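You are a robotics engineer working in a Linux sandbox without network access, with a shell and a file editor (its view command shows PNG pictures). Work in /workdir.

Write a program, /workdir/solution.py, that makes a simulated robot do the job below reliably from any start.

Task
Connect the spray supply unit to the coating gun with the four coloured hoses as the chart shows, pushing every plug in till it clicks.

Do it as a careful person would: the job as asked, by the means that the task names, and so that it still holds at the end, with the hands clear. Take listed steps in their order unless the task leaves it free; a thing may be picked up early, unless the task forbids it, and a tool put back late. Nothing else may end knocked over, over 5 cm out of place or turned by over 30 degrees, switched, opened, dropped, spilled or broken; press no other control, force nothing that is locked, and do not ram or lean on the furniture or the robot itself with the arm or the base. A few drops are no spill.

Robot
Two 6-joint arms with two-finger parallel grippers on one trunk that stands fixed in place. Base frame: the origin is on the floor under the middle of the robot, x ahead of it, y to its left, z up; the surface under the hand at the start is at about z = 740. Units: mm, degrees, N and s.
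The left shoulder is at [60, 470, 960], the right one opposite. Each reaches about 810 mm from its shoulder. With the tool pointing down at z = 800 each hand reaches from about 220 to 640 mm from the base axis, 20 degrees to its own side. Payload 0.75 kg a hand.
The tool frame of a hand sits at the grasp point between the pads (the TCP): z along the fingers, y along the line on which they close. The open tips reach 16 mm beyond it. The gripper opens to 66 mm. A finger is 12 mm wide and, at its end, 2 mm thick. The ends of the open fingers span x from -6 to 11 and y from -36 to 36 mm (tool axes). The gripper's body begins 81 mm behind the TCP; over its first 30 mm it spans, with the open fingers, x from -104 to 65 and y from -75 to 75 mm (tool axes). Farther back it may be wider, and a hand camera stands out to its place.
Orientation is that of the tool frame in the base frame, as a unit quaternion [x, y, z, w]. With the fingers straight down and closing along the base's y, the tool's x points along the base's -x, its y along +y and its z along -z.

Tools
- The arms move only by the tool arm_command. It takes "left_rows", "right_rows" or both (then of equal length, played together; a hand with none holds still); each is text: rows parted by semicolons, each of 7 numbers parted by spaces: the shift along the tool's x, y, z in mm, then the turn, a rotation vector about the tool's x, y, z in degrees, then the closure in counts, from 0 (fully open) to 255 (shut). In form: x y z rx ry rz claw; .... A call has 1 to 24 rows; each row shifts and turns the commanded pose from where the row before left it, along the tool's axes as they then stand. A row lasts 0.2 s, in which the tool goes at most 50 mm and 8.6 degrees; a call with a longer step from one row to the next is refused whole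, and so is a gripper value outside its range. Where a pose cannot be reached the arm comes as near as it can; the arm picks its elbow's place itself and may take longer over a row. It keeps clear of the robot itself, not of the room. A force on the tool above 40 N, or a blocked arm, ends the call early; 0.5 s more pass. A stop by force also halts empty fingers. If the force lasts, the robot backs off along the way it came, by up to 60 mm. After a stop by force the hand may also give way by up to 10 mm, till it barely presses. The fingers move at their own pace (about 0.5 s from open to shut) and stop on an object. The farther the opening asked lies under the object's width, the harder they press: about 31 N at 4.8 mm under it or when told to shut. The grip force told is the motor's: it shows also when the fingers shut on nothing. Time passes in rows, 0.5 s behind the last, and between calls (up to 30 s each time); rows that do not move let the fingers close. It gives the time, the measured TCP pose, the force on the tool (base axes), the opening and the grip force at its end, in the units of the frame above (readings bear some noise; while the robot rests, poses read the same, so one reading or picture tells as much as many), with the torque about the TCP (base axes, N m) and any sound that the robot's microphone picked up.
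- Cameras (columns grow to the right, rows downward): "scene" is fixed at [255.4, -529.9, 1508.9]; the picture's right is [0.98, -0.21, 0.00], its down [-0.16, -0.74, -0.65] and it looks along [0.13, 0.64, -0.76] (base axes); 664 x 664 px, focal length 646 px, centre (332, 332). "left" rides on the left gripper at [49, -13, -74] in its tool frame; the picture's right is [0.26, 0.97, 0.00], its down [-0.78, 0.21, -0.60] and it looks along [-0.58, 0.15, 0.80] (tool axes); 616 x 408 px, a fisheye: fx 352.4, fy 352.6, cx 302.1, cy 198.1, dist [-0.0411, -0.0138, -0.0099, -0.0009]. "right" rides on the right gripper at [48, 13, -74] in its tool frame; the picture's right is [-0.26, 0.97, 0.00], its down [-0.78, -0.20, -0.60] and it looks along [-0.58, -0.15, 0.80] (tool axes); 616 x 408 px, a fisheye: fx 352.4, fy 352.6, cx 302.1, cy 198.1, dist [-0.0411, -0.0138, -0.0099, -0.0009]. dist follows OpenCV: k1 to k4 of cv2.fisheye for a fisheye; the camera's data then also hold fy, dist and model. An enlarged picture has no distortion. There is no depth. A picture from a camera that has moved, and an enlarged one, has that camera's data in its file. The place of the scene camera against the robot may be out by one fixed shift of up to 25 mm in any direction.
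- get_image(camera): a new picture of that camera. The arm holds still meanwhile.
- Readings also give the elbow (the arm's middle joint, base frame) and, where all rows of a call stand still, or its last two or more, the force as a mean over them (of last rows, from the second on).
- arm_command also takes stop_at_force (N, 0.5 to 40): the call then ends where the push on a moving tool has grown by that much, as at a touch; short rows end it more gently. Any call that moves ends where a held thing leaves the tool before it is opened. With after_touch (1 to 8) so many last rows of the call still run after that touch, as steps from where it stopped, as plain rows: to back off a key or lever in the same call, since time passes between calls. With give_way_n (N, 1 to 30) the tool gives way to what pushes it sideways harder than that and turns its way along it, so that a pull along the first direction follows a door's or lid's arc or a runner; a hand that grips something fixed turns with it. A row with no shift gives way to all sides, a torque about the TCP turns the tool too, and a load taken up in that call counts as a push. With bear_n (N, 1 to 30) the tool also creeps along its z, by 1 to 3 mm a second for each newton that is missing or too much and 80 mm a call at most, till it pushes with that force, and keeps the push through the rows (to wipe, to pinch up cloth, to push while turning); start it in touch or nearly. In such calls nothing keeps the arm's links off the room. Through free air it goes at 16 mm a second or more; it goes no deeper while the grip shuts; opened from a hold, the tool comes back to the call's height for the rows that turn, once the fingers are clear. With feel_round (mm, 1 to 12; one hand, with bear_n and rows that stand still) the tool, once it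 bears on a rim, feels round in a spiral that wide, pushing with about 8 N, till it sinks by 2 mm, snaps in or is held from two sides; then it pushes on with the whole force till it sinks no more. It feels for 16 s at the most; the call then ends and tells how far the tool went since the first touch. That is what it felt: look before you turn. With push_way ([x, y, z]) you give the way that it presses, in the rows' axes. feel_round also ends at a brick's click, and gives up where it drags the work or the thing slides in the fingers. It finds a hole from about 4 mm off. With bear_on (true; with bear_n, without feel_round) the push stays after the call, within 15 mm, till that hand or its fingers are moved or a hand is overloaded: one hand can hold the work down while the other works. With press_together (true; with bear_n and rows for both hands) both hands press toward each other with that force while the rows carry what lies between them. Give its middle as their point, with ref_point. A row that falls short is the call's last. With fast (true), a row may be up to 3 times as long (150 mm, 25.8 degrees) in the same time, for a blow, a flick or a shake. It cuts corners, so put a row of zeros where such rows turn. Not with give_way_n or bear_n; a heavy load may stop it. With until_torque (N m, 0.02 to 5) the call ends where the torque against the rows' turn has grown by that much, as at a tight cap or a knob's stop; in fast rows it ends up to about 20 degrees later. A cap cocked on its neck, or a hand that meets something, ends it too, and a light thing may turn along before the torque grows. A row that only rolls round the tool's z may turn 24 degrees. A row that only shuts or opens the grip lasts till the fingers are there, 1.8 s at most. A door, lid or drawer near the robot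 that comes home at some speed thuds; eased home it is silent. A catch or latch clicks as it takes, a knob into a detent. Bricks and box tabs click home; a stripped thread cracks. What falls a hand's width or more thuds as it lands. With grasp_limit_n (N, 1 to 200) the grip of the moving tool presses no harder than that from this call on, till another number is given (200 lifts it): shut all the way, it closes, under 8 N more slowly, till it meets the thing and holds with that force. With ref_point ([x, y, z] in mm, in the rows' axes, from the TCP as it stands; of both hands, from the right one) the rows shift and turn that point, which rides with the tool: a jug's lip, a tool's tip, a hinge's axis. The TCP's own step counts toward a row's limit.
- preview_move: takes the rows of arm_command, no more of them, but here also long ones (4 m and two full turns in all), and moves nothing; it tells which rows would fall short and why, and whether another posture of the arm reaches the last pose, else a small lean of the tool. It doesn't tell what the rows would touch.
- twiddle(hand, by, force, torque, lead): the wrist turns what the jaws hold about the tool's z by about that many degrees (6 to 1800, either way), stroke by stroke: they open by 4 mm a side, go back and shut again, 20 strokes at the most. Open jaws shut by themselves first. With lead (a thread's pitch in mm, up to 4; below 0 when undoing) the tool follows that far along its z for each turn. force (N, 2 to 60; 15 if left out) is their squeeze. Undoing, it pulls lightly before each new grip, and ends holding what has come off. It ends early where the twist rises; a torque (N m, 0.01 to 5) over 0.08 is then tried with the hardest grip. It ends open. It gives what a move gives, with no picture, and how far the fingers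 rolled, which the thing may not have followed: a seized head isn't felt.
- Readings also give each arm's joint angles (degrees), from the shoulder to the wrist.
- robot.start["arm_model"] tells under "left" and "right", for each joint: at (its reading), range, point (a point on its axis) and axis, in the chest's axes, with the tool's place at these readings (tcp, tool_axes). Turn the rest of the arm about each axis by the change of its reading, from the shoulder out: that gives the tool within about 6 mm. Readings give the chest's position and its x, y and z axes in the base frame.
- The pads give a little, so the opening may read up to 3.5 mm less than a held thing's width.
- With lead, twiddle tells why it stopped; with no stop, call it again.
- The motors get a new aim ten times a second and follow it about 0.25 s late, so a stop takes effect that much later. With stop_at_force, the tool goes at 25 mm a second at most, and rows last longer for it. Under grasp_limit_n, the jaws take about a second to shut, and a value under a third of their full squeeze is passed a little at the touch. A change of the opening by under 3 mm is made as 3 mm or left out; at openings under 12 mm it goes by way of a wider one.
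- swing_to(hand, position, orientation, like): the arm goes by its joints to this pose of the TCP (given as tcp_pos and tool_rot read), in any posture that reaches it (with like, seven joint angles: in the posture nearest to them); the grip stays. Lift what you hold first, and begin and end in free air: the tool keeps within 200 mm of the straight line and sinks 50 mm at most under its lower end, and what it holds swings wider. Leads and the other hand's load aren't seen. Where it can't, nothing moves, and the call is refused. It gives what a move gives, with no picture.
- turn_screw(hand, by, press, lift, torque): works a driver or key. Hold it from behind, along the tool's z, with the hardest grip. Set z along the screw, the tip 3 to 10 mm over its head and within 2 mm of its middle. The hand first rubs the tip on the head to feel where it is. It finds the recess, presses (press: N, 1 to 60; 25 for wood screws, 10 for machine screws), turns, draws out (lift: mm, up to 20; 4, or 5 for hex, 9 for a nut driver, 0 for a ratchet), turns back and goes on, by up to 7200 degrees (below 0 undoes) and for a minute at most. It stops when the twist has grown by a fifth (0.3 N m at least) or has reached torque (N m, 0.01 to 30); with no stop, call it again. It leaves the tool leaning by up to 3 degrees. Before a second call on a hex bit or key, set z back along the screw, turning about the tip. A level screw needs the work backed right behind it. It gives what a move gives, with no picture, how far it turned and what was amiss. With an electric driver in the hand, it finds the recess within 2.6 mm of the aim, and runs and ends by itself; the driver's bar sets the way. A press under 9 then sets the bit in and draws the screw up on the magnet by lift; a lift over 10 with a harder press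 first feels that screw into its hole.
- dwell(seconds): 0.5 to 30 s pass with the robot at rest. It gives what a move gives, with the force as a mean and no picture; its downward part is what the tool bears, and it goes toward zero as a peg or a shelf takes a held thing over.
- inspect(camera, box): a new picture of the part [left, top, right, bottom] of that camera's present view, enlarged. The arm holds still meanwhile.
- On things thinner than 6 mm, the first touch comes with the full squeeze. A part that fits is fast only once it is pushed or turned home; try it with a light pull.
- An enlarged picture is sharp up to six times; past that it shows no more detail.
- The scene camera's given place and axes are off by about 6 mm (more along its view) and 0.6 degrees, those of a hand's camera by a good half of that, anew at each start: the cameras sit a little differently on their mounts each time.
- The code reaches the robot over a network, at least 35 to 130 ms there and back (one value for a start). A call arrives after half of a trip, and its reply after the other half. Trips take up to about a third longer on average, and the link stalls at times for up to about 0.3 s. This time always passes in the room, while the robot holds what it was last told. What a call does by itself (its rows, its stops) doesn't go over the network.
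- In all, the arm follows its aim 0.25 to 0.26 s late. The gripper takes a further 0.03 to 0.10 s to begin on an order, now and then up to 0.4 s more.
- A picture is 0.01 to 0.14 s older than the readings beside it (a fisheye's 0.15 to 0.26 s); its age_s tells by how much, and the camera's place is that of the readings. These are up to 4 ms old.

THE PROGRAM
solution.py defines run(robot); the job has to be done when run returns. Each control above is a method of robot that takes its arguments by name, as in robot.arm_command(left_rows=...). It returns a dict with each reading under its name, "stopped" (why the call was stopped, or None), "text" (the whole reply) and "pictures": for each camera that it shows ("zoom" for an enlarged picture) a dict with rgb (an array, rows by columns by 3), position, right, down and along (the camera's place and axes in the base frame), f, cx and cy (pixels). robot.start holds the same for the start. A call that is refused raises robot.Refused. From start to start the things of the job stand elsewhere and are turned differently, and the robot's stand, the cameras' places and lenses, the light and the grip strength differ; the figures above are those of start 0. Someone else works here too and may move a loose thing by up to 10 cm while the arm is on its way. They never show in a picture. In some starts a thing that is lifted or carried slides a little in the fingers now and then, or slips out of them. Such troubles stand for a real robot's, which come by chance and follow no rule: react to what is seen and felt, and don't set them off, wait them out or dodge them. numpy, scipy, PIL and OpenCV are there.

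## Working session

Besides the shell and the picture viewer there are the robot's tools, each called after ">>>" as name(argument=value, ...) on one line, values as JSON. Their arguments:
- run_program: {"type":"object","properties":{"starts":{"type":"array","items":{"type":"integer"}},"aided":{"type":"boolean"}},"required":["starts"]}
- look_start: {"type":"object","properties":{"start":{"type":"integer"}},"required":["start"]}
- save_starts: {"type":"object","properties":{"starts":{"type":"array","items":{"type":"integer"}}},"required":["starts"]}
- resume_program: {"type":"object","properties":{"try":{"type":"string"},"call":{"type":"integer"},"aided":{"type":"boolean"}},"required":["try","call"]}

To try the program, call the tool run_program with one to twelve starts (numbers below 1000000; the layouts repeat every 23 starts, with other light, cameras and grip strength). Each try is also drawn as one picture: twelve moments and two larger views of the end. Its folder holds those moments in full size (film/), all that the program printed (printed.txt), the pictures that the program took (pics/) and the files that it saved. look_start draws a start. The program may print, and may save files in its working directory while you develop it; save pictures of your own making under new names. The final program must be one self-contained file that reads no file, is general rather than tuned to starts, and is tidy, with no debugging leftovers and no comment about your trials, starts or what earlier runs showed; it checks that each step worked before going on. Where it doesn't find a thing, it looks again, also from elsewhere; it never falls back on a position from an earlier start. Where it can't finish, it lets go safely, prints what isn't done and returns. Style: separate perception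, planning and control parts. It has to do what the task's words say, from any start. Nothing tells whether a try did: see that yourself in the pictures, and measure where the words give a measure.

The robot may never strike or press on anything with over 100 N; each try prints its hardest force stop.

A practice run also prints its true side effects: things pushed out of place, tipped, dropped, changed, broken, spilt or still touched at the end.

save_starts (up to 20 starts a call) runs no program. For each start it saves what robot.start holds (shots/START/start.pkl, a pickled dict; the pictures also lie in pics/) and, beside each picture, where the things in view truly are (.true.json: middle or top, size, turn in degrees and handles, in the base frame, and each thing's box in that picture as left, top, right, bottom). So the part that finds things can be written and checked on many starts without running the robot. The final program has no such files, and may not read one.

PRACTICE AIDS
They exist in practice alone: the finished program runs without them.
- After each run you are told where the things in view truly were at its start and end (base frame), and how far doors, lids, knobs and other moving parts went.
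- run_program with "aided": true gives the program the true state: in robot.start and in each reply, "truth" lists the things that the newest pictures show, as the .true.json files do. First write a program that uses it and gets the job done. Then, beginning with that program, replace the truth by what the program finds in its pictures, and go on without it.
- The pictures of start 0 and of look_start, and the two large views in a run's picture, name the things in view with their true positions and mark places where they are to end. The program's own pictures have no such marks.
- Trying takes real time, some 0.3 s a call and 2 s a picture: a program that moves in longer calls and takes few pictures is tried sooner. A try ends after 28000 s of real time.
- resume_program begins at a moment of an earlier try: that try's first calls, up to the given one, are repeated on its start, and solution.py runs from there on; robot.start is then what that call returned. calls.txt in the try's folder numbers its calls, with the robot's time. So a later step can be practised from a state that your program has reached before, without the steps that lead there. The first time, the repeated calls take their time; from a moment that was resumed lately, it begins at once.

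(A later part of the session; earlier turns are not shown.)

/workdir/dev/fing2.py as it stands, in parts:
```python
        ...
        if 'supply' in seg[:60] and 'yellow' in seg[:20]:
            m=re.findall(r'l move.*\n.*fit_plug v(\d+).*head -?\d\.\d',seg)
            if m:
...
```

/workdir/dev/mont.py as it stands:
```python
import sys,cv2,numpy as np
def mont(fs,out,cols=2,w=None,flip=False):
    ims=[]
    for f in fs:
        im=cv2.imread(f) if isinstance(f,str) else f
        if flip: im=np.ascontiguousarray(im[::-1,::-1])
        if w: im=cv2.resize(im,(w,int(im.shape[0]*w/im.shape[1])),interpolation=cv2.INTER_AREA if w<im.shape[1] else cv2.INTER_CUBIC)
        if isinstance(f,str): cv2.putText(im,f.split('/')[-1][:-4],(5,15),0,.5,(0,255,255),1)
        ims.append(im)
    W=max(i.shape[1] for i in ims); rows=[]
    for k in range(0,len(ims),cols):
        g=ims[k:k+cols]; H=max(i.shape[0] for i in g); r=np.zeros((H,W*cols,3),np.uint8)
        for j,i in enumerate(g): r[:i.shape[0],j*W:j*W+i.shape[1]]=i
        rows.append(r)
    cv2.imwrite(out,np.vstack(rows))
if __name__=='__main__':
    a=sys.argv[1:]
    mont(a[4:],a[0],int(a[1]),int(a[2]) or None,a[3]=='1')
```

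>>> run_program(starts=[1144,1167,1169,1141,1131,1136,1127,1128,1129,1130,1132,1133])

```text
start 1144: the program ran to its end; ended at 467 s after 297 calls; force stops 9, the hardest at 40 N; side effects: none; picture: runs/055_start1144/film.png
truly, at the start (base frame, mm): blue spray hose middle [437.0, -92.0, 744.0]; blue hose plug middle [474.0, 162.0, 747.0], turned 0.0 degrees; blue hose plug middle [388.0, -345.0, 747.0], turned 174.0 degrees; yellow spray hose middle [307.0, -36.0, 745.0]; yellow hose plug middle [355.0, 205.0, 748.0], turned -29.0 degrees; yellow hose plug middle [342.0, -287.0, 747.0], turned -165.0 degrees; red spray hose middle [412.0, -72.0, 745.0]; red hose plug middle [404.0, 183.0, 747.0], turned -3.0 degrees; red hose plug middle [435.0, -328.0, 747.0], turned -175.0 degrees; white spray hose middle [322.0, 77.0, 744.0]; white hose plug middle [284.0, 329.0, 747.0], turned 2.0 degrees; white hose plug middle [392.0, -169.0, 747.0], turned -161.0 degrees
truly, at the end (base frame, mm): blue spray hose middle [390.0, 43.0, 764.0]; blue hose plug middle [494.0, 213.0, 790.0], turned -89.0 degrees; blue hose plug middle [494.0, -123.0, 790.0], turned -91.0 degrees; yellow spray hose middle [378.0, 55.0, 767.0]; yellow hose plug middle [494.0, 168.0, 790.0], turned -90.0 degrees; yellow hose plug middle [494.0, -31.0, 790.0], turned -89.0 degrees; red spray hose middle [387.0, -3.0, 765.0]; red hose plug middle [493.0, 122.0, 790.0], turned -89.0 degrees; red hose plug middle [494.0, -169.0, 790.0], turned -91.0 degrees; white spray hose middle [366.0, 10.0, 765.0]; white hose plug middle [493.0, 76.0, 790.0], turned -91.0 degrees; white hose plug middle [494.0, -77.0, 790.0], turned -89.0 degrees; basket top plate middle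 [402.0, -550.0, 752.0], turned -90.0 degrees; brass basket nut middle [512.0, -525.0, 746.0], turned 90.0 degrees; brass basket nut middle [512.0, -470.0, 746.0], turned 90.0 degrees; brass basket nut middle [512.0, -580.0, 746.0], turned 90.0 degrees
real 922 s from 04:35:17, sim 466 s, 297 calls {'arm_command': array([173. , 535.6]), 'get_image': array([ 40. , 100.1]), 'inspect': array([ 53. , 130.3]), 'preview_move': array([14. , 15.7]), 'swing_to': array([17. , 23.5])}

start 1167: the program ran to its end; ended at 503 s after 316 calls; force stops 10, the hardest at 40 N; side effects: none; picture: runs/055_start1167/film.png
truly, at the start (base frame, mm): blue spray hose middle [437.0, -92.0, 744.0]; blue hose plug middle [474.0, 162.0, 747.0], turned 0.0 degrees; blue hose plug middle [388.0, -345.0, 747.0], turned 174.0 degrees; yellow spray hose middle [307.0, -36.0, 745.0]; yellow hose plug middle [355.0, 205.0, 748.0], turned -29.0 degrees; yellow hose plug middle [342.0, -287.0, 747.0], turned -165.0 degrees; red spray hose middle [412.0, -72.0, 745.0]; red hose plug middle [404.0, 183.0, 747.0], turned -3.0 degrees; red hose plug middle [435.0, -328.0, 747.0], turned -175.0 degrees; white spray hose middle [322.0, 77.0, 744.0]; white hose plug middle [284.0, 329.0, 747.0], turned 2.0 degrees; white hose plug middle [392.0, -169.0, 747.0], turned -161.0 degrees
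truly, at the end (base frame, mm): blue spray hose middle [391.0, 41.0, 764.0]; blue hose plug middle [493.0, 213.0, 790.0], turned -87.0 degrees; blue hose plug middle [494.0, -123.0, 790.0], turned -91.0 degrees; yellow spray hose middle [376.0, 50.0, 767.0]; yellow hose plug middle [493.0, 168.0, 790.0], turned -90.0 degrees; yellow hose plug middle [494.0, -31.0, 790.0], turned -89.0 degrees; red spray hose middle [385.0, -5.0, 765.0]; red hose plug middle [494.0, 122.0, 790.0], turned -90.0 degrees; red hose plug middle [494.0, -169.0, 790.0], turned -91.0 degrees; white spray hose middle [365.0, 9.0, 765.0]; white hose plug middle [494.0, 76.0, 790.0], turned -91.0 degrees; white hose plug middle [493.0, -77.0, 789.0], turned -88.0 degrees; basket top plate middle [402.0, -550.0, 752.0], turned -90.0 degrees; brass basket nut middle [512.0, -525.0, 746.0], turned 90.0 degrees; brass basket nut middle [512.0, -470.0, 746.0], turned 90.0 degrees; brass basket nut middle [512.0, -580.0, 746.0], turned 90.0 degrees
blue hose to socket 1 of the supply unit: the plug lies badly in the fingers
real 971 s from 04:36:39, sim 503 s, 316 calls {'arm_command': array([184. , 557.1]), 'get_image': array([ 40. , 110.9]), 'inspect': array([ 57. , 136.9]), 'preview_move': array([17. , 17.7]), 'swing_to': array([18. , 23.1])}

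start 1169: the program ran to its end; ended at 969 s after 519 calls; force stops 4, the hardest at 40 N; side effects: none; picture: runs/055_start1169/film.png
truly, at the start (base frame, mm): blue spray hose middle [382.0, 134.0, 748.0]; blue hose plug middle [336.0, 383.0, 748.0], turned 23.0 degrees; blue hose plug middle [371.0, -120.0, 748.0], turned 177.0 degrees; yellow spray hose middle [246.0, 128.0, 744.0]; yellow hose plug middle [236.0, 385.0, 747.0], turned 2.0 degrees; yellow hose plug middle [256.0, -128.0, 747.0], turned -178.0 degrees; red spray hose middle [417.0, -20.0, 745.0]; red hose plug middle [435.0, 229.0, 748.0], turned -19.0 degrees; red hose plug middle [452.0, -272.0, 748.0], turned -170.0 degrees; white spray hose middle [344.0, 105.0, 744.0]; white hose plug middle [398.0, 356.0, 747.0], turned -12.0 degrees; white hose plug middle [297.0, -147.0, 747.0], turned 169.0 degrees
truly, at the end (base frame, mm): blue spray hose middle [340.0, 67.0, 772.0]; blue hose plug middle [449.0, 179.0, 852.0], turned -84.0 degrees; blue hose plug middle [443.0, -72.0, 790.0], turned -92.0 degrees; yellow spray hose middle [326.0, 87.0, 772.0]; yellow hose plug middle [444.0, 218.0, 790.0], turned -90.0 degrees; yellow hose plug middle [443.0, 18.0, 790.0], turned -87.0 degrees; red spray hose middle [330.0, 33.0, 768.0]; red hose plug middle [444.0, 172.0, 790.0], turned -114.0 degrees; red hose plug middle [444.0, -119.0, 790.0], turned -89.0 degrees; white spray hose middle [314.0, 56.0, 768.0]; white hose plug middle [444.0, 126.0, 790.0], turned -90.0 degrees; white hose plug middle [443.0, -26.0, 790.0], turned -91.0 degrees; basket top plate middle [352.0, -500.0, 752.0], turned -90.0 degrees; brass basket nut middle [462.0, -530.0, 746.0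], turned 90.0 degrees; brass basket nut middle [462.0, -475.0, 746.0], turned 90.0 degrees; brass basket nut middle [462.0, -420.0, 746.0], turned 90.0 degrees
blue hose to socket 1 of the supply unit: the plug was not found
blue hose to socket 1 of the supply unit: the plug is not where it was expected
blue hose to socket 1 of the supply unit: the plug is not where it was expected
blue hose to socket 1 of the supply unit: the fingers are 0 mm apart, so they do not hold the plug
blue hose to socket 1 of the supply unit: the plug is not where it was expected
blue hose to socket 1 of the supply unit: the plug is not where it was expected
blue hose to socket 1 of the supply unit: the plug is not where it was expected
blue hose to socket 1 of the supply unit: the fingers are 0 mm apart, so they do not hold the plug
blue hose to socket 1 of the supply unit: the plug is not where it was expected
blue hose to socket 1 of the supply unit: the fingers are 0 mm apart, so they do not hold the plug
Not done: blue hose to socket 1 of the supply unit
real 1703 s from 04:35:57, sim 969 s, 519 calls {'arm_command': array([286. , 813.9]), 'get_image': array([111., 247.]), 'inspect': array([ 66. , 144.1]), 'preview_move': array([ 31. , 103.3]), 'swing_to': array([25. , 24.7])}

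start 1141: the program ran to its end; ended at 464 s after 289 calls; force stops 7, the hardest at 40 N; side effects: none; picture: runs/055_start1141/film.png
truly, at the start (base frame, mm): blue spray hose middle [388.0, 94.0, 747.0]; blue hose plug middle [403.0, 349.0, 748.0], turned -1.0 degrees; blue hose plug middle [374.0, -160.0, 747.0], turned -178.0 degrees; yellow spray hose middle [278.0, 41.0, 744.0]; yellow hose plug middle [255.0, 297.0, 747.0], turned 5.0 degrees; yellow hose plug middle [302.0, -214.0, 747.0], turned -175.0 degrees; red spray hose middle [390.0, 172.0, 745.0]; red hose plug middle [398.0, 428.0, 747.0], turned -3.0 degrees; red hose plug middle [366.0, -82.0, 748.0], turned 167.0 degrees; white spray hose middle [294.0, 126.0, 744.0]; white hose plug middle [279.0, 382.0, 747.0], turned 3.0 degrees; white hose plug middle [309.0, -131.0, 747.0], turned -177.0 degrees; hose chart middle [678.0, 85.0, 885.0], turned -98.0 degrees
truly, at the end (base frame, mm): blue spray hose middle [370.0, 165.0, 775.0]; blue hose plug middle [443.0, 363.0, 790.0], turned -85.0 degrees; blue hose plug middle [443.0, 26.0, 791.0], turned -85.0 degrees; yellow spray hose middle [317.0, 209.0, 766.0]; yellow hose plug middle [443.0, 317.0, 790.0], turned -88.0 degrees; yellow hose plug middle [444.0, 119.0, 789.0], turned -88.0 degrees; red spray hose middle [368.0, 176.0, 768.0]; red hose plug middle [443.0, 273.0, 791.0], turned -94.0 degrees; red hose plug middle [443.0, -17.0, 790.0], turned -98.0 degrees; white spray hose middle [315.0, 164.0, 771.0]; white hose plug middle [444.0, 226.0, 790.0], turned -90.0 degrees; white hose plug middle [443.0, 73.0, 789.0], turned -86.0 degrees; basket top plate middle [352.0, -400.0, 752.0], turned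 -90.0 degrees; basket frame middle [442.0, -570.0, 788.0], turned -90.0 degrees; glass basket tube middle [372.0, -723.0, 787.0], turned -90.0 degrees; brass basket nut middle [462.0, -430.0, 746.0], turned 90.0 degrees
real 906 s from 04:35:18, sim 464 s, 289 calls {'arm_command': array([168. , 530.9]), 'get_image': array([39. , 96.8]), 'inspect': array([ 52. , 132.1]), 'preview_move': array([14. , 14.5]), 'swing_to': array([16., 20.])}

start 1131: the program ran to its end; ended at 598 s after 366 calls; force stops 7, the hardest at 40 N; side effects: none; picture: runs/055_start1131/film.png
truly, at the start (base frame, mm): blue spray hose middle [484.0, 143.0, 748.0]; blue hose plug middle [447.0, 396.0, 748.0], turned -164.0 degrees; blue hose plug middle [493.0, -114.0, 747.0], turned -2.0 degrees; yellow spray hose middle [301.0, 146.0, 744.0]; yellow hose plug middle [306.0, 402.0, 747.0], turned -1.0 degrees; yellow hose plug middle [297.0, -111.0, 747.0], turned 179.0 degrees; red spray hose middle [402.0, 58.0, 744.0]; red hose plug middle [413.0, 315.0, 747.0], turned -2.0 degrees; red hose plug middle [391.0, -198.0, 747.0], turned 178.0 degrees; white spray hose middle [450.0, 237.0, 744.0]; white hose plug middle [482.0, 492.0, 747.0], turned -7.0 degrees; white hose plug middle [432.0, -19.0, 747.0], turned -179.0 degrees; hose chart middle [718.0, 225.0, 885.0], turned -97.0 degrees
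truly, at the end (base frame, mm): blue spray hose middle [393.0, 187.0, 767.0]; blue hose plug middle [493.0, 363.0, 790.0], turned 92.0 degrees; blue hose plug middle [494.0, 27.0, 790.0], turned 90.0 degrees; yellow spray hose middle [375.0, 196.0, 767.0]; yellow hose plug middle [493.0, 318.0, 790.0], turned -88.0 degrees; yellow hose plug middle [494.0, 119.0, 790.0], turned -88.0 degrees; red spray hose middle [383.0, 149.0, 766.0]; red hose plug middle [493.0, 272.0, 790.0], turned -89.0 degrees; red hose plug middle [493.0, -17.0, 789.0], turned -93.0 degrees; white spray hose middle [365.0, 161.0, 766.0]; white hose plug middle [494.0, 226.0, 790.0], turned -90.0 degrees; white hose plug middle [494.0, 73.0, 790.0], turned -89.0 degrees; basket top plate middle [402.0, -400.0, 752.0], turned -90.0 degrees; basket frame middle [492.0, -570.0, 788.0], turned -90.0 degrees; glass basket tube middle [422.0, -723.0, 787.0], turned -90.0 degrees; brass basket nut middle [512.0, -430.0, 746.0], turned 90.0 degrees
yellow hose to socket 1 of the gun unit: the left arm did not get to its place
real 1141 s from 04:35:18, sim 598 s, 366 calls {'arm_command': array([215. , 681.1]), 'get_image': array([ 49. , 123.5]), 'inspect': array([ 62. , 150.6]), 'preview_move': array([18. , 20.5]), 'swing_to': array([22. , 28.1])}

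start 1136: the program ran to its end; ended at 535 s after 336 calls; force stops 5, the hardest at 40 N; side effects: none; picture: runs/055_start1136/film.png
truly, at the start (base frame, mm): blue spray hose middle [410.0, 154.0, 744.0]; blue hose plug middle [402.0, 409.0, 747.0], turned -1.0 degrees; blue hose plug middle [442.0, -101.0, 747.0], turned -172.0 degrees; yellow spray hose middle [242.0, -1.0, 744.0]; yellow hose plug middle [236.0, 256.0, 747.0], turned 1.0 degrees; yellow hose plug middle [248.0, -257.0, 747.0], turned -179.0 degrees; red spray hose middle [384.0, 81.0, 744.0]; red hose plug middle [387.0, 338.0, 747.0], turned 0.0 degrees; red hose plug middle [366.0, -174.0, 747.0], turned 172.0 degrees; white spray hose middle [292.0, 96.0, 744.0]; white hose plug middle [308.0, 352.0, 747.0], turned -4.0 degrees; white hose plug middle [277.0, -161.0, 747.0], turned 176.0 degrees; hose chart middle [687.0, 83.0, 885.0], turned -99.0 degrees
truly, at the end (base frame, mm): blue spray hose middle [342.0, 99.0, 765.0]; blue hose plug middle [444.0, 263.0, 790.0], turned -88.0 degrees; blue hose plug middle [444.0, -73.0, 790.0], turned -90.0 degrees; yellow spray hose middle [319.0, 96.0, 768.0]; yellow hose plug middle [443.0, 217.0, 790.0], turned -89.0 degrees; yellow hose plug middle [443.0, 19.0, 789.0], turned -88.0 degrees; red spray hose middle [337.0, 46.0, 764.0]; red hose plug middle [444.0, 172.0, 790.0], turned -90.0 degrees; red hose plug middle [444.0, -119.0, 790.0], turned -92.0 degrees; white spray hose middle [314.0, 51.0, 768.0]; white hose plug middle [444.0, 126.0, 790.0], turned -90.0 degrees; white hose plug middle [444.0, -27.0, 790.0], turned -90.0 degrees; basket top plate middle [352.0, -500.0, 752.0], turned -90.0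 degrees; brass basket nut middle [462.0, -475.0, 746.0], turned 90.0 degrees; brass basket nut middle [462.0, -530.0, 746.0], turned 90.0 degrees; brass basket nut middle [462.0, -420.0, 746.0], turned 90.0 degrees
blue hose to socket 3 of the gun unit: the plug lies badly in the fingers
real 964 s from 04:36:42, sim 534 s, 336 calls {'arm_command': array([195. , 544.9]), 'get_image': array([ 44. , 112.4]), 'inspect': array([ 59. , 136.9]), 'preview_move': array([18. , 17.7]), 'swing_to': array([20. , 20.6])}

start 1127: the program ran to its end; ended at 505 s after 325 calls; force stops 8, the hardest at 40 N; side effects: none; picture: runs/055_start1127/film.png
truly, at the start (base frame, mm): blue spray hose middle [459.0, 17.0, 744.0]; blue hose plug middle [479.0, 273.0, 747.0], turned -5.0 degrees; blue hose plug middle [439.0, -240.0, 747.0], turned 176.0 degrees; yellow spray hose middle [299.0, 88.0, 744.0]; yellow hose plug middle [302.0, 345.0, 747.0], turned -1.0 degrees; yellow hose plug middle [296.0, -169.0, 747.0], turned 179.0 degrees; red spray hose middle [431.0, 92.0, 744.0]; red hose plug middle [444.0, 348.0, 747.0], turned 2.0 degrees; red hose plug middle [408.0, -164.0, 747.0], turned 177.0 degrees; white spray hose middle [401.0, 160.0, 746.0]; white hose plug middle [369.0, 415.0, 748.0], turned -178.0 degrees; white hose plug middle [468.0, -86.0, 748.0], turned 19.0 degrees
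truly, at the end (base frame, mm): blue spray hose middle [392.0, 141.0, 764.0]; blue hose plug middle [494.0, 314.0, 790.0], turned -90.0 degrees; blue hose plug middle [494.0, -23.0, 790.0], turned -90.0 degrees; yellow spray hose middle [375.0, 148.0, 768.0]; yellow hose plug middle [494.0, 268.0, 790.0], turned -90.0 degrees; yellow hose plug middle [494.0, 69.0, 790.0], turned -89.0 degrees; red spray hose middle [385.0, 96.0, 766.0]; red hose plug middle [494.0, 222.0, 790.0], turned -89.0 degrees; red hose plug middle [494.0, -68.0, 790.0], turned -92.0 degrees; white spray hose middle [365.0, 93.0, 770.0]; white hose plug middle [494.0, 176.0, 790.0], turned 90.0 degrees; white hose plug middle [494.0, 23.0, 790.0], turned 90.0 degrees; basket top plate middle [402.0, -450.0, 752.0], turned -90.0 degrees; basket frame middle [492.0, -620.0, 788.0], turned -90.0 degrees; brass basket nut middle [512.0, -480.0, 746.0], turned 90.0 degrees; brass basket nut middle [512.0, -425.0, 746.0], turned 90.0 degrees
real 962 s from 04:36:37, sim 505 s, 325 calls {'arm_command': array([186. , 537.8]), 'get_image': array([ 45. , 112.7]), 'inspect': array([ 56. , 135.9]), 'preview_move': array([17. , 17.6]), 'swing_to': array([21. , 25.1])}

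start 1128: the program ran to its end; ended at 515 s after 328 calls; force stops 10, the hardest at 40 N; side effects: none; picture: runs/055_start1128/film.png
truly, at the start (base frame, mm): blue spray hose middle [452.0, -99.0, 744.0]; blue hose plug middle [433.0, 157.0, 747.0], turned 4.0 degrees; blue hose plug middle [471.0, -355.0, 747.0], turned -175.0 degrees; yellow spray hose middle [298.0, 50.0, 744.0]; yellow hose plug middle [294.0, 307.0, 747.0], turned 1.0 degrees; yellow hose plug middle [301.0, -206.0, 747.0], turned -179.0 degrees; red spray hose middle [469.0, 6.0, 744.0]; red hose plug middle [458.0, 262.0, 747.0], turned 2.0 degrees; red hose plug middle [481.0, -251.0, 747.0], turned -177.0 degrees; white spray hose middle [353.0, -9.0, 744.0]; white hose plug middle [343.0, 248.0, 747.0], turned 2.0 degrees; white hose plug middle [363.0, -265.0, 747.0], turned -178.0 degrees; hose chart middle [722.0, 65.0, 885.0], turned -86.0 degrees
truly, at the end (base frame, mm): blue spray hose middle [390.0, 47.0, 767.0]; blue hose plug middle [493.0, 213.0, 790.0], turned -86.0 degrees; blue hose plug middle [494.0, -123.0, 790.0], turned -91.0 degrees; yellow spray hose middle [371.0, 46.0, 766.0]; yellow hose plug middle [494.0, 168.0, 790.0], turned -90.0 degrees; yellow hose plug middle [494.0, -31.0, 790.0], turned -88.0 degrees; red spray hose middle [385.0, -1.0, 767.0]; red hose plug middle [494.0, 122.0, 790.0], turned -90.0 degrees; red hose plug middle [494.0, -169.0, 790.0], turned -91.0 degrees; white spray hose middle [365.0, -6.0, 767.0]; white hose plug middle [494.0, 76.0, 790.0], turned -90.0 degrees; white hose plug middle [494.0, -77.0, 790.0], turned -89.0 degrees; basket top plate middle [402.0, -550.0, 752.0], turned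 -90.0 degrees; brass basket nut middle [512.0, -525.0, 746.0], turned 90.0 degrees; brass basket nut middle [512.0, -470.0, 746.0], turned 90.0 degrees; brass basket nut middle [512.0, -580.0, 746.0], turned 90.0 degrees
real 937 s from 04:35:20, sim 515 s, 328 calls {'arm_command': array([191. , 529.2]), 'get_image': array([ 43. , 107.3]), 'inspect': array([ 56. , 135.6]), 'preview_move': array([18. , 19.6]), 'swing_to': array([20. , 23.8])}

start 1129: the program ran to its end; ended at 483 s after 311 calls; force stops 8, the hardest at 40 N; side effects: none; picture: runs/055_start1129/film.png
truly, at the start (base frame, mm): blue spray hose middle [400.0, 44.0, 746.0]; blue hose plug middle [404.0, 300.0, 747.0], turned 0.0 degrees; blue hose plug middle [413.0, -213.0, 747.0], turned -172.0 degrees; yellow spray hose middle [253.0, 8.0, 744.0]; yellow hose plug middle [261.0, 265.0, 747.0], turned -2.0 degrees; yellow hose plug middle [246.0, -248.0, 747.0], turned 178.0 degrees; red spray hose middle [425.0, -63.0, 744.0]; red hose plug middle [375.0, 188.0, 747.0], turned 9.0 degrees; red hose plug middle [482.0, -314.0, 747.0], turned -164.0 degrees; white spray hose middle [288.0, 138.0, 744.0]; white hose plug middle [295.0, 395.0, 747.0], turned -1.0 degrees; white hose plug middle [282.0, -119.0, 747.0], turned 179.0 degrees
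truly, at the end (base frame, mm): blue spray hose middle [343.0, 93.0, 768.0]; blue hose plug middle [444.0, 264.0, 790.0], turned 90.0 degrees; blue hose plug middle [444.0, -73.0, 790.0], turned 90.0 degrees; yellow spray hose middle [324.0, 88.0, 768.0]; yellow hose plug middle [443.0, 217.0, 790.0], turned -87.0 degrees; yellow hose plug middle [444.0, 19.0, 790.0], turned -89.0 degrees; red spray hose middle [333.0, 41.0, 766.0]; red hose plug middle [444.0, 172.0, 790.0], turned -90.0 degrees; red hose plug middle [444.0, -119.0, 790.0], turned -91.0 degrees; white spray hose middle [315.0, 56.0, 766.0]; white hose plug middle [444.0, 126.0, 790.0], turned -90.0 degrees; white hose plug middle [444.0, -27.0, 790.0], turned -90.0 degrees; basket top plate middle [352.0, -500.0, 752.0], turned -90.0 degrees; brass basket nut middle [462.0, -530.0, 746.0], turned 90.0 degrees; brass basket nut middle [462.0, -475.0, 746.0], turned 90.0 degrees; brass basket nut middle [462.0, -420.0, 746.0], turned 90.0 degrees
real 939 s from 04:35:59, sim 483 s, 311 calls {'arm_command': array([180. , 541.3]), 'get_image': array([ 42. , 111.5]), 'inspect': array([ 54. , 127.2]), 'preview_move': array([17. , 16.8]), 'swing_to': array([18. , 18.9])}

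start 1130: the program ran to its end; ended at 519 s after 308 calls; force stops 8, the hardest at 47 N; side effects: none; picture: runs/055_start1130/film.png
truly, at the start (base frame, mm): blue spray hose middle [353.0, 1.0, 747.0]; blue hose plug middle [385.0, 255.0, 748.0], turned -7.0 degrees; blue hose plug middle [344.0, -256.0, 748.0], turned -177.0 degrees; yellow spray hose middle [351.0, 8.0, 746.0]; yellow hose plug middle [292.0, 257.0, 747.0], turned 10.0 degrees; yellow hose plug middle [425.0, -238.0, 748.0], turned -163.0 degrees; red spray hose middle [459.0, 102.0, 744.0]; red hose plug middle [407.0, 353.0, 747.0], turned 12.0 degrees; red hose plug middle [512.0, -149.0, 747.0], turned -168.0 degrees; white spray hose middle [358.0, 72.0, 746.0]; white hose plug middle [334.0, 328.0, 747.0], turned 6.0 degrees; white hose plug middle [361.0, -183.0, 748.0], turned 175.0 degrees
truly, at the end (base frame, mm): blue spray hose middle [389.0, 143.0, 772.0]; blue hose plug middle [493.0, 313.0, 790.0], turned -87.0 degrees; blue hose plug middle [494.0, -22.0, 790.0], turned -92.0 degrees; yellow spray hose middle [374.0, 141.0, 765.0]; yellow hose plug middle [493.0, 267.0, 790.0], turned -87.0 degrees; yellow hose plug middle [494.0, 69.0, 790.0], turned -89.0 degrees; red spray hose middle [384.0, 96.0, 767.0]; red hose plug middle [494.0, 222.0, 790.0], turned -90.0 degrees; red hose plug middle [494.0, -69.0, 790.0], turned -90.0 degrees; white spray hose middle [365.0, 100.0, 765.0]; white hose plug middle [494.0, 176.0, 790.0], turned -91.0 degrees; white hose plug middle [493.0, 22.0, 789.0], turned -87.0 degrees; basket top plate middle [402.0, -450.0, 752.0], turned -90.0 degrees; basket frame middle [492.0, -620.0, 788.0], turned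 -90.0 degrees; brass basket nut middle [512.0, -480.0, 746.0], turned 90.0 degrees; brass basket nut middle [512.0, -425.0, 746.0], turned 90.0 degrees
yellow hose to socket 2 of the supply unit: the left arm was stopped: stopped in row 3 (left hand): the force on the tool passed its limit at 47 N (the readings are from after the stop); the commanded pose is now the measured one
real 1005 s from 04:35:59, sim 519 s, 308 calls {'arm_command': array([177. , 579.6]), 'get_image': array([ 39. , 106.2]), 'inspect': array([ 55. , 139.9]), 'preview_move': array([18. , 20.5]), 'swing_to': array([19. , 25.4])}

start 1132: the program ran to its end; ended at 524 s after 325 calls; force stops 4, the hardest at 40 N; side effects: none; picture: runs/055_start1132/film.png
truly, at the start (base frame, mm): blue spray hose middle [334.0, 65.0, 744.0]; blue hose plug middle [355.0, 321.0, 747.0], turned -1.0 degrees; blue hose plug middle [289.0, -187.0, 747.0], turned 167.0 degrees; yellow spray hose middle [240.0, 134.0, 744.0]; yellow hose plug middle [244.0, 391.0, 747.0], turned -1.0 degrees; yellow hose plug middle [236.0, -123.0, 747.0], turned 179.0 degrees; red spray hose middle [410.0, 226.0, 747.0]; red hose plug middle [446.0, 480.0, 748.0], turned 1.0 degrees; red hose plug middle [338.0, -21.0, 748.0], turned 168.0 degrees; white spray hose middle [412.0, 143.0, 744.0]; white hose plug middle [399.0, 399.0, 747.0], turned 3.0 degrees; white hose plug middle [426.0, -113.0, 747.0], turned -177.0 degrees
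truly, at the end (base frame, mm): blue spray hose middle [341.0, 200.0, 764.0]; blue hose plug middle [444.0, 364.0, 790.0], turned -90.0 degrees; blue hose plug middle [443.0, 27.0, 789.0], turned -90.0 degrees; yellow spray hose middle [318.0, 221.0, 765.0]; yellow hose plug middle [443.0, 318.0, 790.0], turned -91.0 degrees; yellow hose plug middle [444.0, 119.0, 790.0], turned -90.0 degrees; red spray hose middle [330.0, 134.0, 770.0]; red hose plug middle [443.0, 272.0, 790.0], turned -90.0 degrees; red hose plug middle [444.0, -19.0, 790.0], turned -91.0 degrees; white spray hose middle [315.0, 155.0, 769.0]; white hose plug middle [443.0, 226.0, 791.0], turned -90.0 degrees; white hose plug middle [444.0, 73.0, 790.0], turned -90.0 degrees; basket top plate middle [352.0, -400.0, 752.0], turned -90.0 degrees; basket frame middle [442.0, -570.0, 788.0], turned -90.0 degrees; glass basket tube middle [372.0, -723.0, 787.0], turned -90.0 degrees; brass basket nut middle [462.0, -430.0, 746.0], turned 90.0 degrees
real 950 s from 04:35:58, sim 524 s, 325 calls {'arm_command': array([188. , 530.6]), 'get_image': array([ 44. , 118.1]), 'inspect': array([ 56., 134.]), 'preview_move': array([17. , 19.4]), 'swing_to': array([20. , 22.6])}

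start 1133: the program ran to its end; ended at 508 s after 323 calls; force stops 9, the hardest at 40 N; side effects: none; picture: runs/055_start1133/film.png
truly, at the start (base frame, mm): blue spray hose middle [412.0, 41.0, 744.0]; blue hose plug middle [393.0, 297.0, 747.0], turned 4.0 degrees; blue hose plug middle [431.0, -215.0, 747.0], turned -176.0 degrees; yellow spray hose middle [228.0, 93.0, 744.0]; yellow hose plug middle [227.0, 350.0, 747.0], turned 0.0 degrees; yellow hose plug middle [229.0, -164.0, 747.0], turned -180.0 degrees; red spray hose middle [379.0, 172.0, 744.0]; red hose plug middle [373.0, 429.0, 747.0], turned 1.0 degrees; red hose plug middle [384.0, -85.0, 747.0], turned -179.0 degrees; white spray hose middle [270.0, 158.0, 744.0]; white hose plug middle [265.0, 415.0, 747.0], turned 1.0 degrees; white hose plug middle [275.0, -99.0, 747.0], turned -179.0 degrees; hose chart middle [691.0, 194.0, 885.0], turned -87.0 degrees
truly, at the end (base frame, mm): blue spray hose middle [340.0, 144.0, 765.0]; blue hose plug middle [444.0, 314.0, 790.0], turned -89.0 degrees; blue hose plug middle [444.0, -23.0, 790.0], turned -90.0 degrees; yellow spray hose middle [327.0, 155.0, 769.0]; yellow hose plug middle [444.0, 268.0, 790.0], turned -91.0 degrees; yellow hose plug middle [443.0, 68.0, 790.0], turned -87.0 degrees; red spray hose middle [338.0, 101.0, 766.0]; red hose plug middle [443.0, 221.0, 790.0], turned -88.0 degrees; red hose plug middle [443.0, -68.0, 790.0], turned -95.0 degrees; white spray hose middle [316.0, 111.0, 766.0]; white hose plug middle [444.0, 176.0, 790.0], turned -90.0 degrees; white hose plug middle [444.0, 23.0, 790.0], turned -89.0 degrees; basket top plate middle [352.0, -450.0, 752.0], turned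 -90.0 degrees; basket frame middle [442.0, -620.0, 788.0], turned -90.0 degrees; brass basket nut middle [462.0, -480.0, 746.0], turned 90.0 degrees; brass basket nut middle [462.0, -425.0, 746.0], turned 90.0 degrees
real 966 s from 04:36:40, sim 508 s, 323 calls {'arm_command': array([184., 523.]), 'get_image': array([ 47. , 128.2]), 'inspect': array([ 57. , 135.2]), 'preview_move': array([17. , 18.2]), 'swing_to': array([18. , 26.4])}
```

```bash
cd /workdir/runs/055_start1169; grep "CONNECT\|PRINT\|plan \|found\|crossings \[(\|grip 0\|spot\|SLIDE" log.txt | cut -c1-150 | sed 's/ hose to socket . of the//; s/np.float64//g' | awk '/CONNECT red gun/{p=1} p' | head -70
```

```text
301.9 #185 CONNECT red gun unit 1 
301.9 #185   plan right Grasp(skew=0, pitch=22, roll=0, along=-3, opening=28) cost 0.1 True 0
309.2 #188   found v188 red [ 462.  -269.1  748.5] head -67 match 0.95 
309.2 #190   plan right Grasp(skew=0, pitch=22, roll=0, along=-3, opening=28) cost 0.0 True 0
309.2 #190   spot (array([ 376.6, -187.4,  748.5]), (-67.11957461853561))
319.3 #195   r grip 0 13.8
347.6 #214   found v214 red [356.3 271.8 748.5] head 74 match 0.92 
347.6 #214 CONNECT red supply unit 1 
347.6 #215   plan left Grasp(skew=0, pitch=22, roll=0, along=-3, opening=28) cost 0.0 True 0
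352.1 #217   found v217 red [355.8 273.5 748.5] head 73 match 0.95 
352.1 #219   plan left Grasp(skew=0, pitch=22, roll=0, along=-3, opening=28) cost 0.1 True 324
352.1 #219   spot (array([374.2, 191.6, 748.5]), (71.4027768187269))
352.1 #219   SLIDE [14.4 42.7  0. ]
367.5 #227   l grip 0 14.1
390.9 #244   found v244 white [326.4 352.  748.5] head 62 match 0.94 
485.0 #309 CONNECT blue supply unit 1 
538.3 #343 PRINT blue supply unit: the plug was not found
538.3 #343 CONNECT blue supply unit 2 
545.6 #348   found v348 blue [419.6 186.1 880. ] head 10 match 0.60 
545.6 #349   plan left Grasp(skew=0, pitch=22, roll=0, along=-3, opening=28) cost 0.0 True 0
549.8 #351   found v351 blue [433.9 180.3 880. ] head 20 match 0.68 
549.8 #353   plan left Grasp(skew=0, pitch=22, roll=10, along=-3, opening=22) cost 20.1 True 1419
549.8 #353   spot (array([359.2, 320.3, 748.5]), (55.0))
549.8 #353   SLIDE [-33.  -11.7  -0. ]
582.3 #358 PRINT blue supply unit: the plug is not where it was expected
582.3 #358 CONNECT blue supply unit 3 
588.2 #362   found v362 blue [420.4 186.6 880. ] head 10 match 0.59 
588.2 #363   plan left Grasp(skew=0, pitch=22, roll=0, along=-3, opening=28) cost 0.0 True 0
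592.5 #365   found v365 blue [434.4 180.7 880. ] head 19 match 0.67 
592.5 #367   plan left Grasp(skew=180, pitch=-15, roll=30, along=-31, opening=15) cost 14.8 False 1377
608.9 #369   spot (array([374.2, 340.7, 748.5]), (55.0))
608.9 #369   SLIDE [-33.2 -11.2  -0. ]
629.1 #375 PRINT blue supply unit: the plug is not where it was expected
629.1 #375 CONNECT blue supply unit 4 
639.3 #380   found v380 blue [420.5 186.5 880. ] head 10 match 0.58 
639.3 #381   plan left Grasp(skew=0, pitch=22, roll=0, along=-3, opening=22) cost 1.0 True 0
643.8 #383   found v383 blue [434.4 181.  880. ] head 20 match 0.64 
643.8 #385   plan left Grasp(skew=-20, pitch=22, roll=0, along=2, opening=22) cost 21.6 True 1369
643.8 #385   spot (array([359.2, 321. , 748.5]), (55.0))
643.8 #385   SLIDE [-32.9 -12.   -0. ]
673.6 #390   l grip 0 0.0
677.1 #393 PRINT blue supply unit: the fingers are 0 mm apart, so they do not hold the plug
677.1 #393 CONNECT blue supply unit 5 
682.5 #397   found v397 blue [419.6 186.2 880. ] head 10 match 0.59 
682.5 #398   plan left Grasp(skew=0, pitch=38, roll=0, along=-3, opening=28) cost 1.1 True 0
686.6 #400   found v400 blue [434.5 180.9 880. ] head 20 match 0.68 
686.6 #402   plan left Grasp(skew=0, pitch=22, roll=10, along=-3, opening=22) cost 17.8 True 1349
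686.6 #402   spot (array([359.2, 320.9, 748.5]), (55.0))
686.6 #402   SLIDE [-32.8 -12.2  -0. ]
716.7 #407 PRINT blue supply unit: the plug is not where it was expected
716.7 #407 CONNECT blue supply unit 6 
722.6 #411   found v411 blue [420.2 186.3 880. ] head 10 match 0.57 
722.6 #412   plan left Grasp(skew=-10, pitch=30, roll=0, along=-3, opening=28) cost 1.7 True 0
726.7 #414   found v414 blue [434.5 180.7 880. ] head 21 match 0.69 
726.7 #416   plan left Grasp(skew=0, pitch=22, roll=10, along=-3, opening=22) cost 17.6 True 1373
726.7 #416   spot (array([359.2, 320.7, 748.5]), (55.0))
726.7 #416   SLIDE [-32.8 -12.3  -0. ]
757.9 #421 PRINT blue supply unit: the plug is not where it was expected
757.9 #421 CONNECT blue supply unit 7 
764.2 #425   found v425 blue [420.5 186.7 880. ] head 10 match 0.61 
764.2 #426   plan left Grasp(skew=10, pitch=22, roll=0, along=-3, opening=28) cost 1.2 True 0
768.9 #428   found v428 blue [438.4 175.5 880. ] head 27 match 0.68 
768.9 #430   plan left Grasp(skew=20, pitch=38, roll=-10, along=-7, opening=22) cost 21.7 True 1288
768.9 #430   spot (array([389.2, 275.5, 748.5]), (55.0))
768.9 #430   SLIDE [-31.1 -16.1  -0. ]
799.2 #435 PRINT blue supply unit: the plug is not where it was expected
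799.2 #435 CONNECT blue supply unit 8 
806.5 #439   found v439 blue [420.1 186.1 880. ] head 10 match 0.57 
806.5 #440   plan left Grasp(skew=0, pitch=15, roll=0, along=-7, opening=22) cost 2.5 True 0
810.4 #442   found v442 blue [434.  180.7 880. ] head 19 match 0.67 
```

View /workdir/runs/055_start1169/film.png

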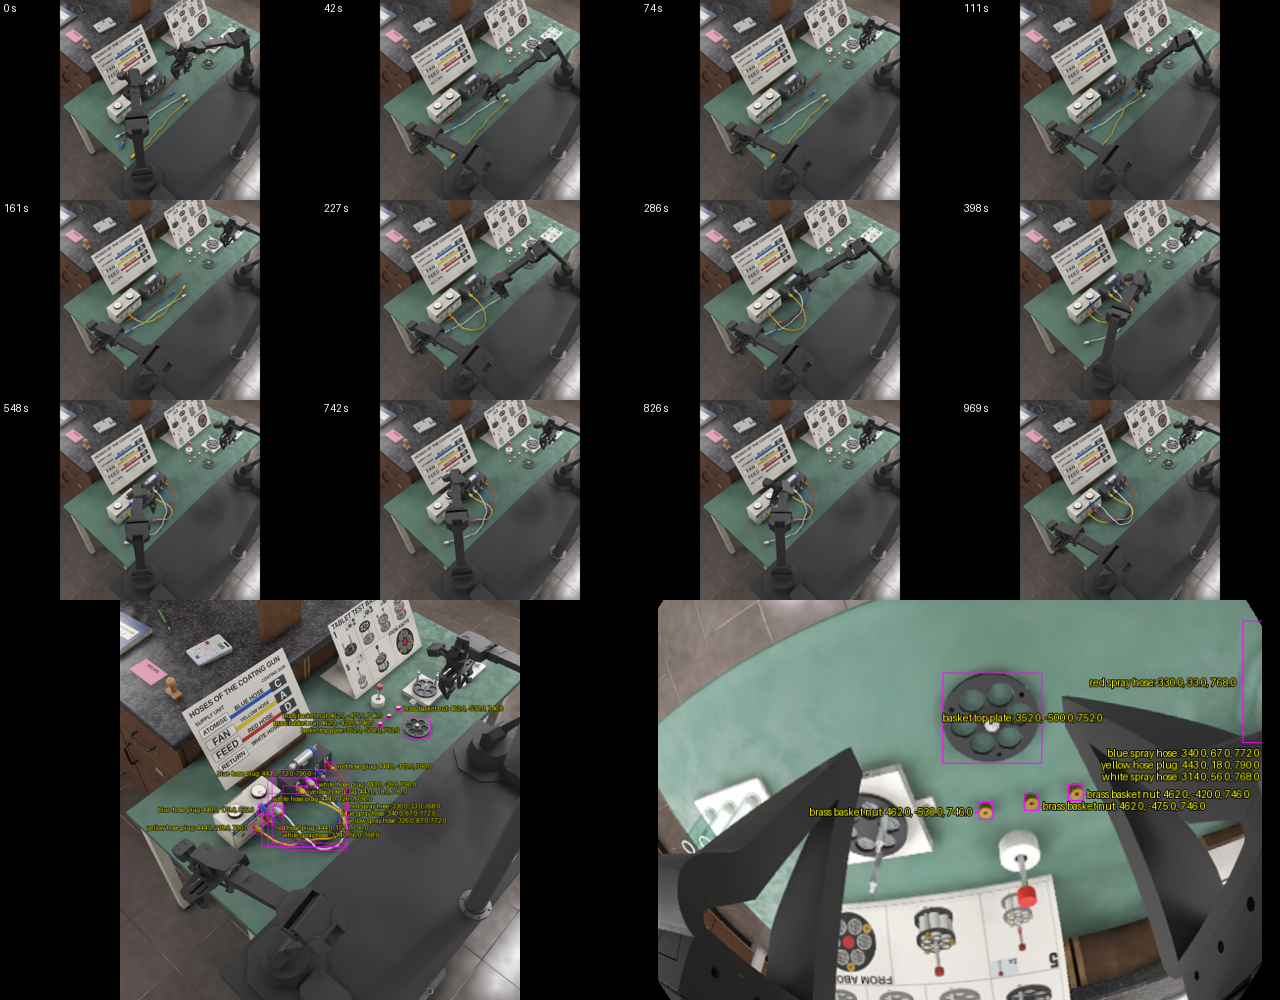

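```bash
cd /workdir/runs/055_start1169; python ../../dev/mont.py ../../tmp/m.png 4 470 0 v217.jpg v218.jpg v230.jpg v232.jpg v348.jpg v351.jpg v352.jpg v358.jpg 2>&1 | tail -1; ls v2[123]*.jpg v35*.jpg | tr '\n' ' '; grep "fit_plug v35[0-9]" log.txt | sort -k14 | cut -c1-170 | awk '{print}' | sort -t's' -k2 | sed 's/.*fit_plug//; s/moved.*sup/sup/' | sort -k1,1 -k12 | awk '{s=$(NF-2); if (s>0.42) print}' | head -20
```

```text
AttributeError: 'NoneType' object has no attribute 'shape'
v214.jpg v217.jpg v218.jpg v221.jpg v231.jpg v233.jpg v235.jpg v351.jpg v352.jpg v355.jpg  v352 blue [476.5 188.4 810.7] head 19.0 tilt 3.7 sup 0.44 match -0.00 
 v352 blue [478.4 188.7 799.5] head 19.9 tilt 24.6 sup 0.48 match 0.00 
 v352 blue [448.7 184.3 859.9] head 19.5 tilt 22.7 sup 0.44 match 0.83 
```

View /workdir/tmp/m.png

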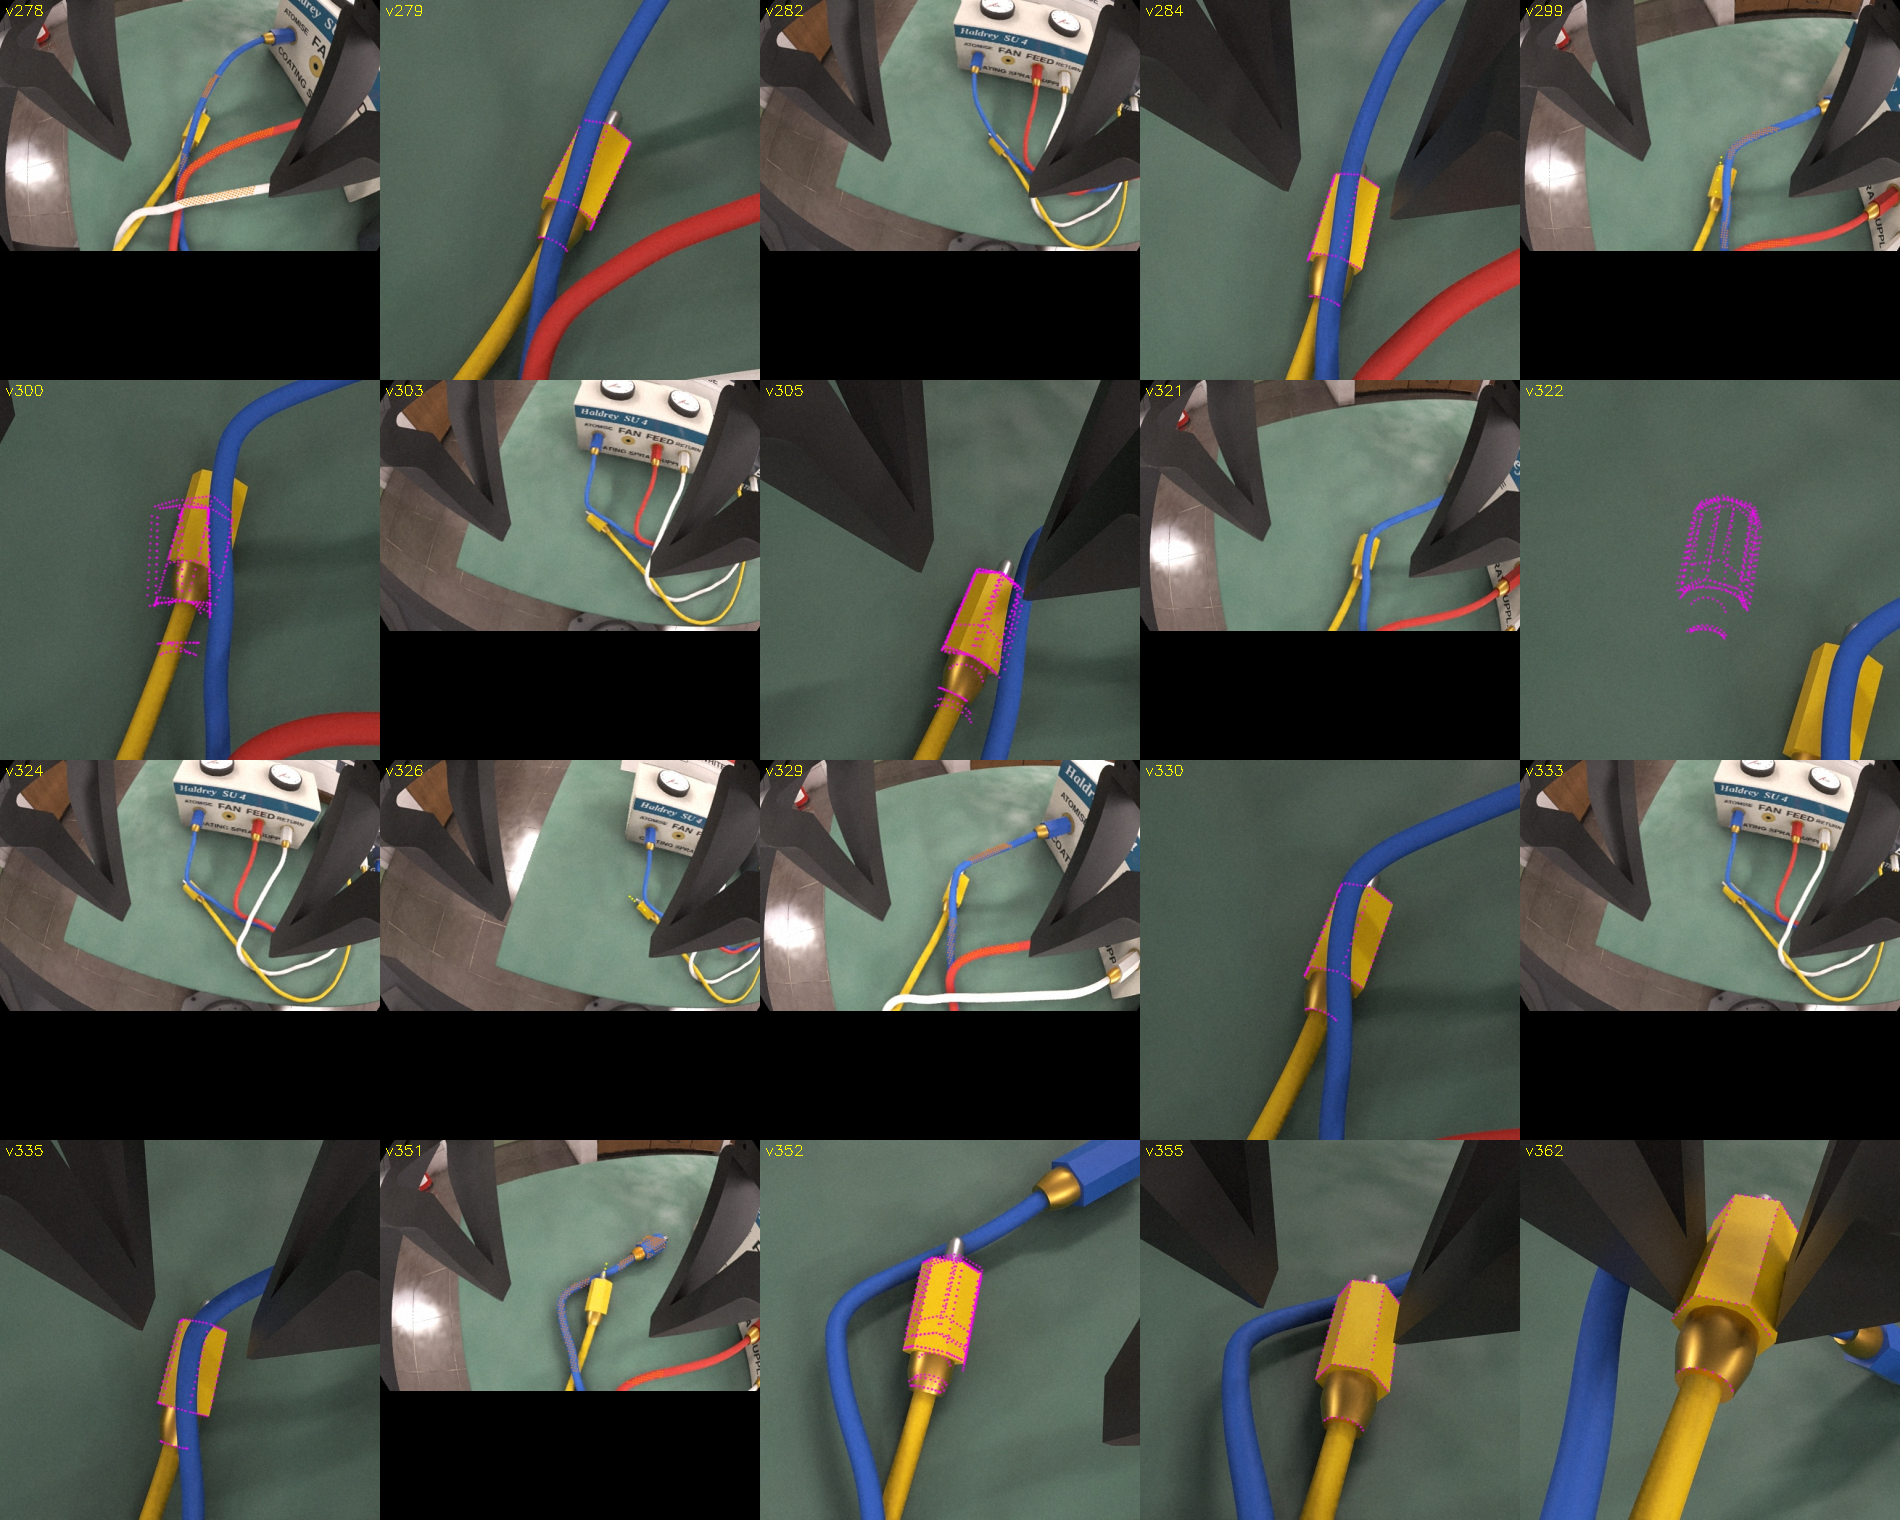

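```bash
cd /workdir/runs/055_start1169; python ../../dev/mont.py ../../tmp/m.png 4 420 0 v214.jpg v217.jpg v231.jpg v233.jpg v348.jpg v351.jpg r352.png r355.png 2>&1 | tail -1; grep "fit_plug v35[0-9]" log.txt | sed 's/.*fit_plug//; s/moved.*sup/sup/' | awk '{s=$(NF-2); m=$NF; if (s>0.3 && m>0.4) print}' | head -20
```

```text
 v352 blue [434.5 180.7 880.5] head 19.3 tilt 6.3 sup 0.40 match 0.83 
 v352 blue [456.9 188.2 839.5] head 19.8 tilt 27.6 sup 0.40 match 0.44 
 v352 blue [450.2 184.3 852.8] head 18.0 tilt 6.9 sup 0.34 match 0.72 
 v352 blue [450.2 184.6 855.3] head 19.6 tilt 30.9 sup 0.40 match 0.80 
 v352 blue [446.8 183.8 860. ] head 18.0 tilt 7.1 sup 0.36 match 0.84 
 v352 blue [448.7 184.3 859.9] head 19.5 tilt 22.7 sup 0.44 match 0.83 
 v352 blue [444.  182.7 859.9] head 18.9 tilt -5.6 sup 0.33 match 0.65 
 v352 blue [440.6 181.7 871.5] head 17.2 tilt 3.3 sup 0.42 match 0.81 
 v352 blue [440.8 181.8 872.1] head 19.0 tilt 25.1 sup 0.42 match 0.83 
 v352 blue [436.9 181.4 872.1] head 19.6 tilt -8.8 sup 0.33 match 0.71 
 v352 blue [434.5 180.7 880.5] head 19.3 tilt 6.3 sup 0.40 match 0.83 
 v352 blue [435.  180.8 879.9] head 19.6 tilt 15.5 sup 0.42 match 0.70 
 v352 blue [431.5 179.6 881.6] head 16.1 tilt -13.4 sup 0.40 match 0.68 
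 v355 blue [447.8 182.8 856.9] head 25.7 tilt 2.5 sup 0.31 match 0.55 
 v355 blue [448.6 184.6 856.1] head 24.9 tilt 22.6 sup 0.32 match 0.81 
 v355 blue [438.1 176.9 868.6] head 26.1 tilt 3.5 sup 0.33 match 0.79 
 v355 blue [439.8 178.5 866.3] head 26.7 tilt 21.7 sup 0.35 match 0.78 
 v355 blue [434.7 173.5 876.2] head 26.7 tilt 22.9 sup 0.33 match 0.61 
```

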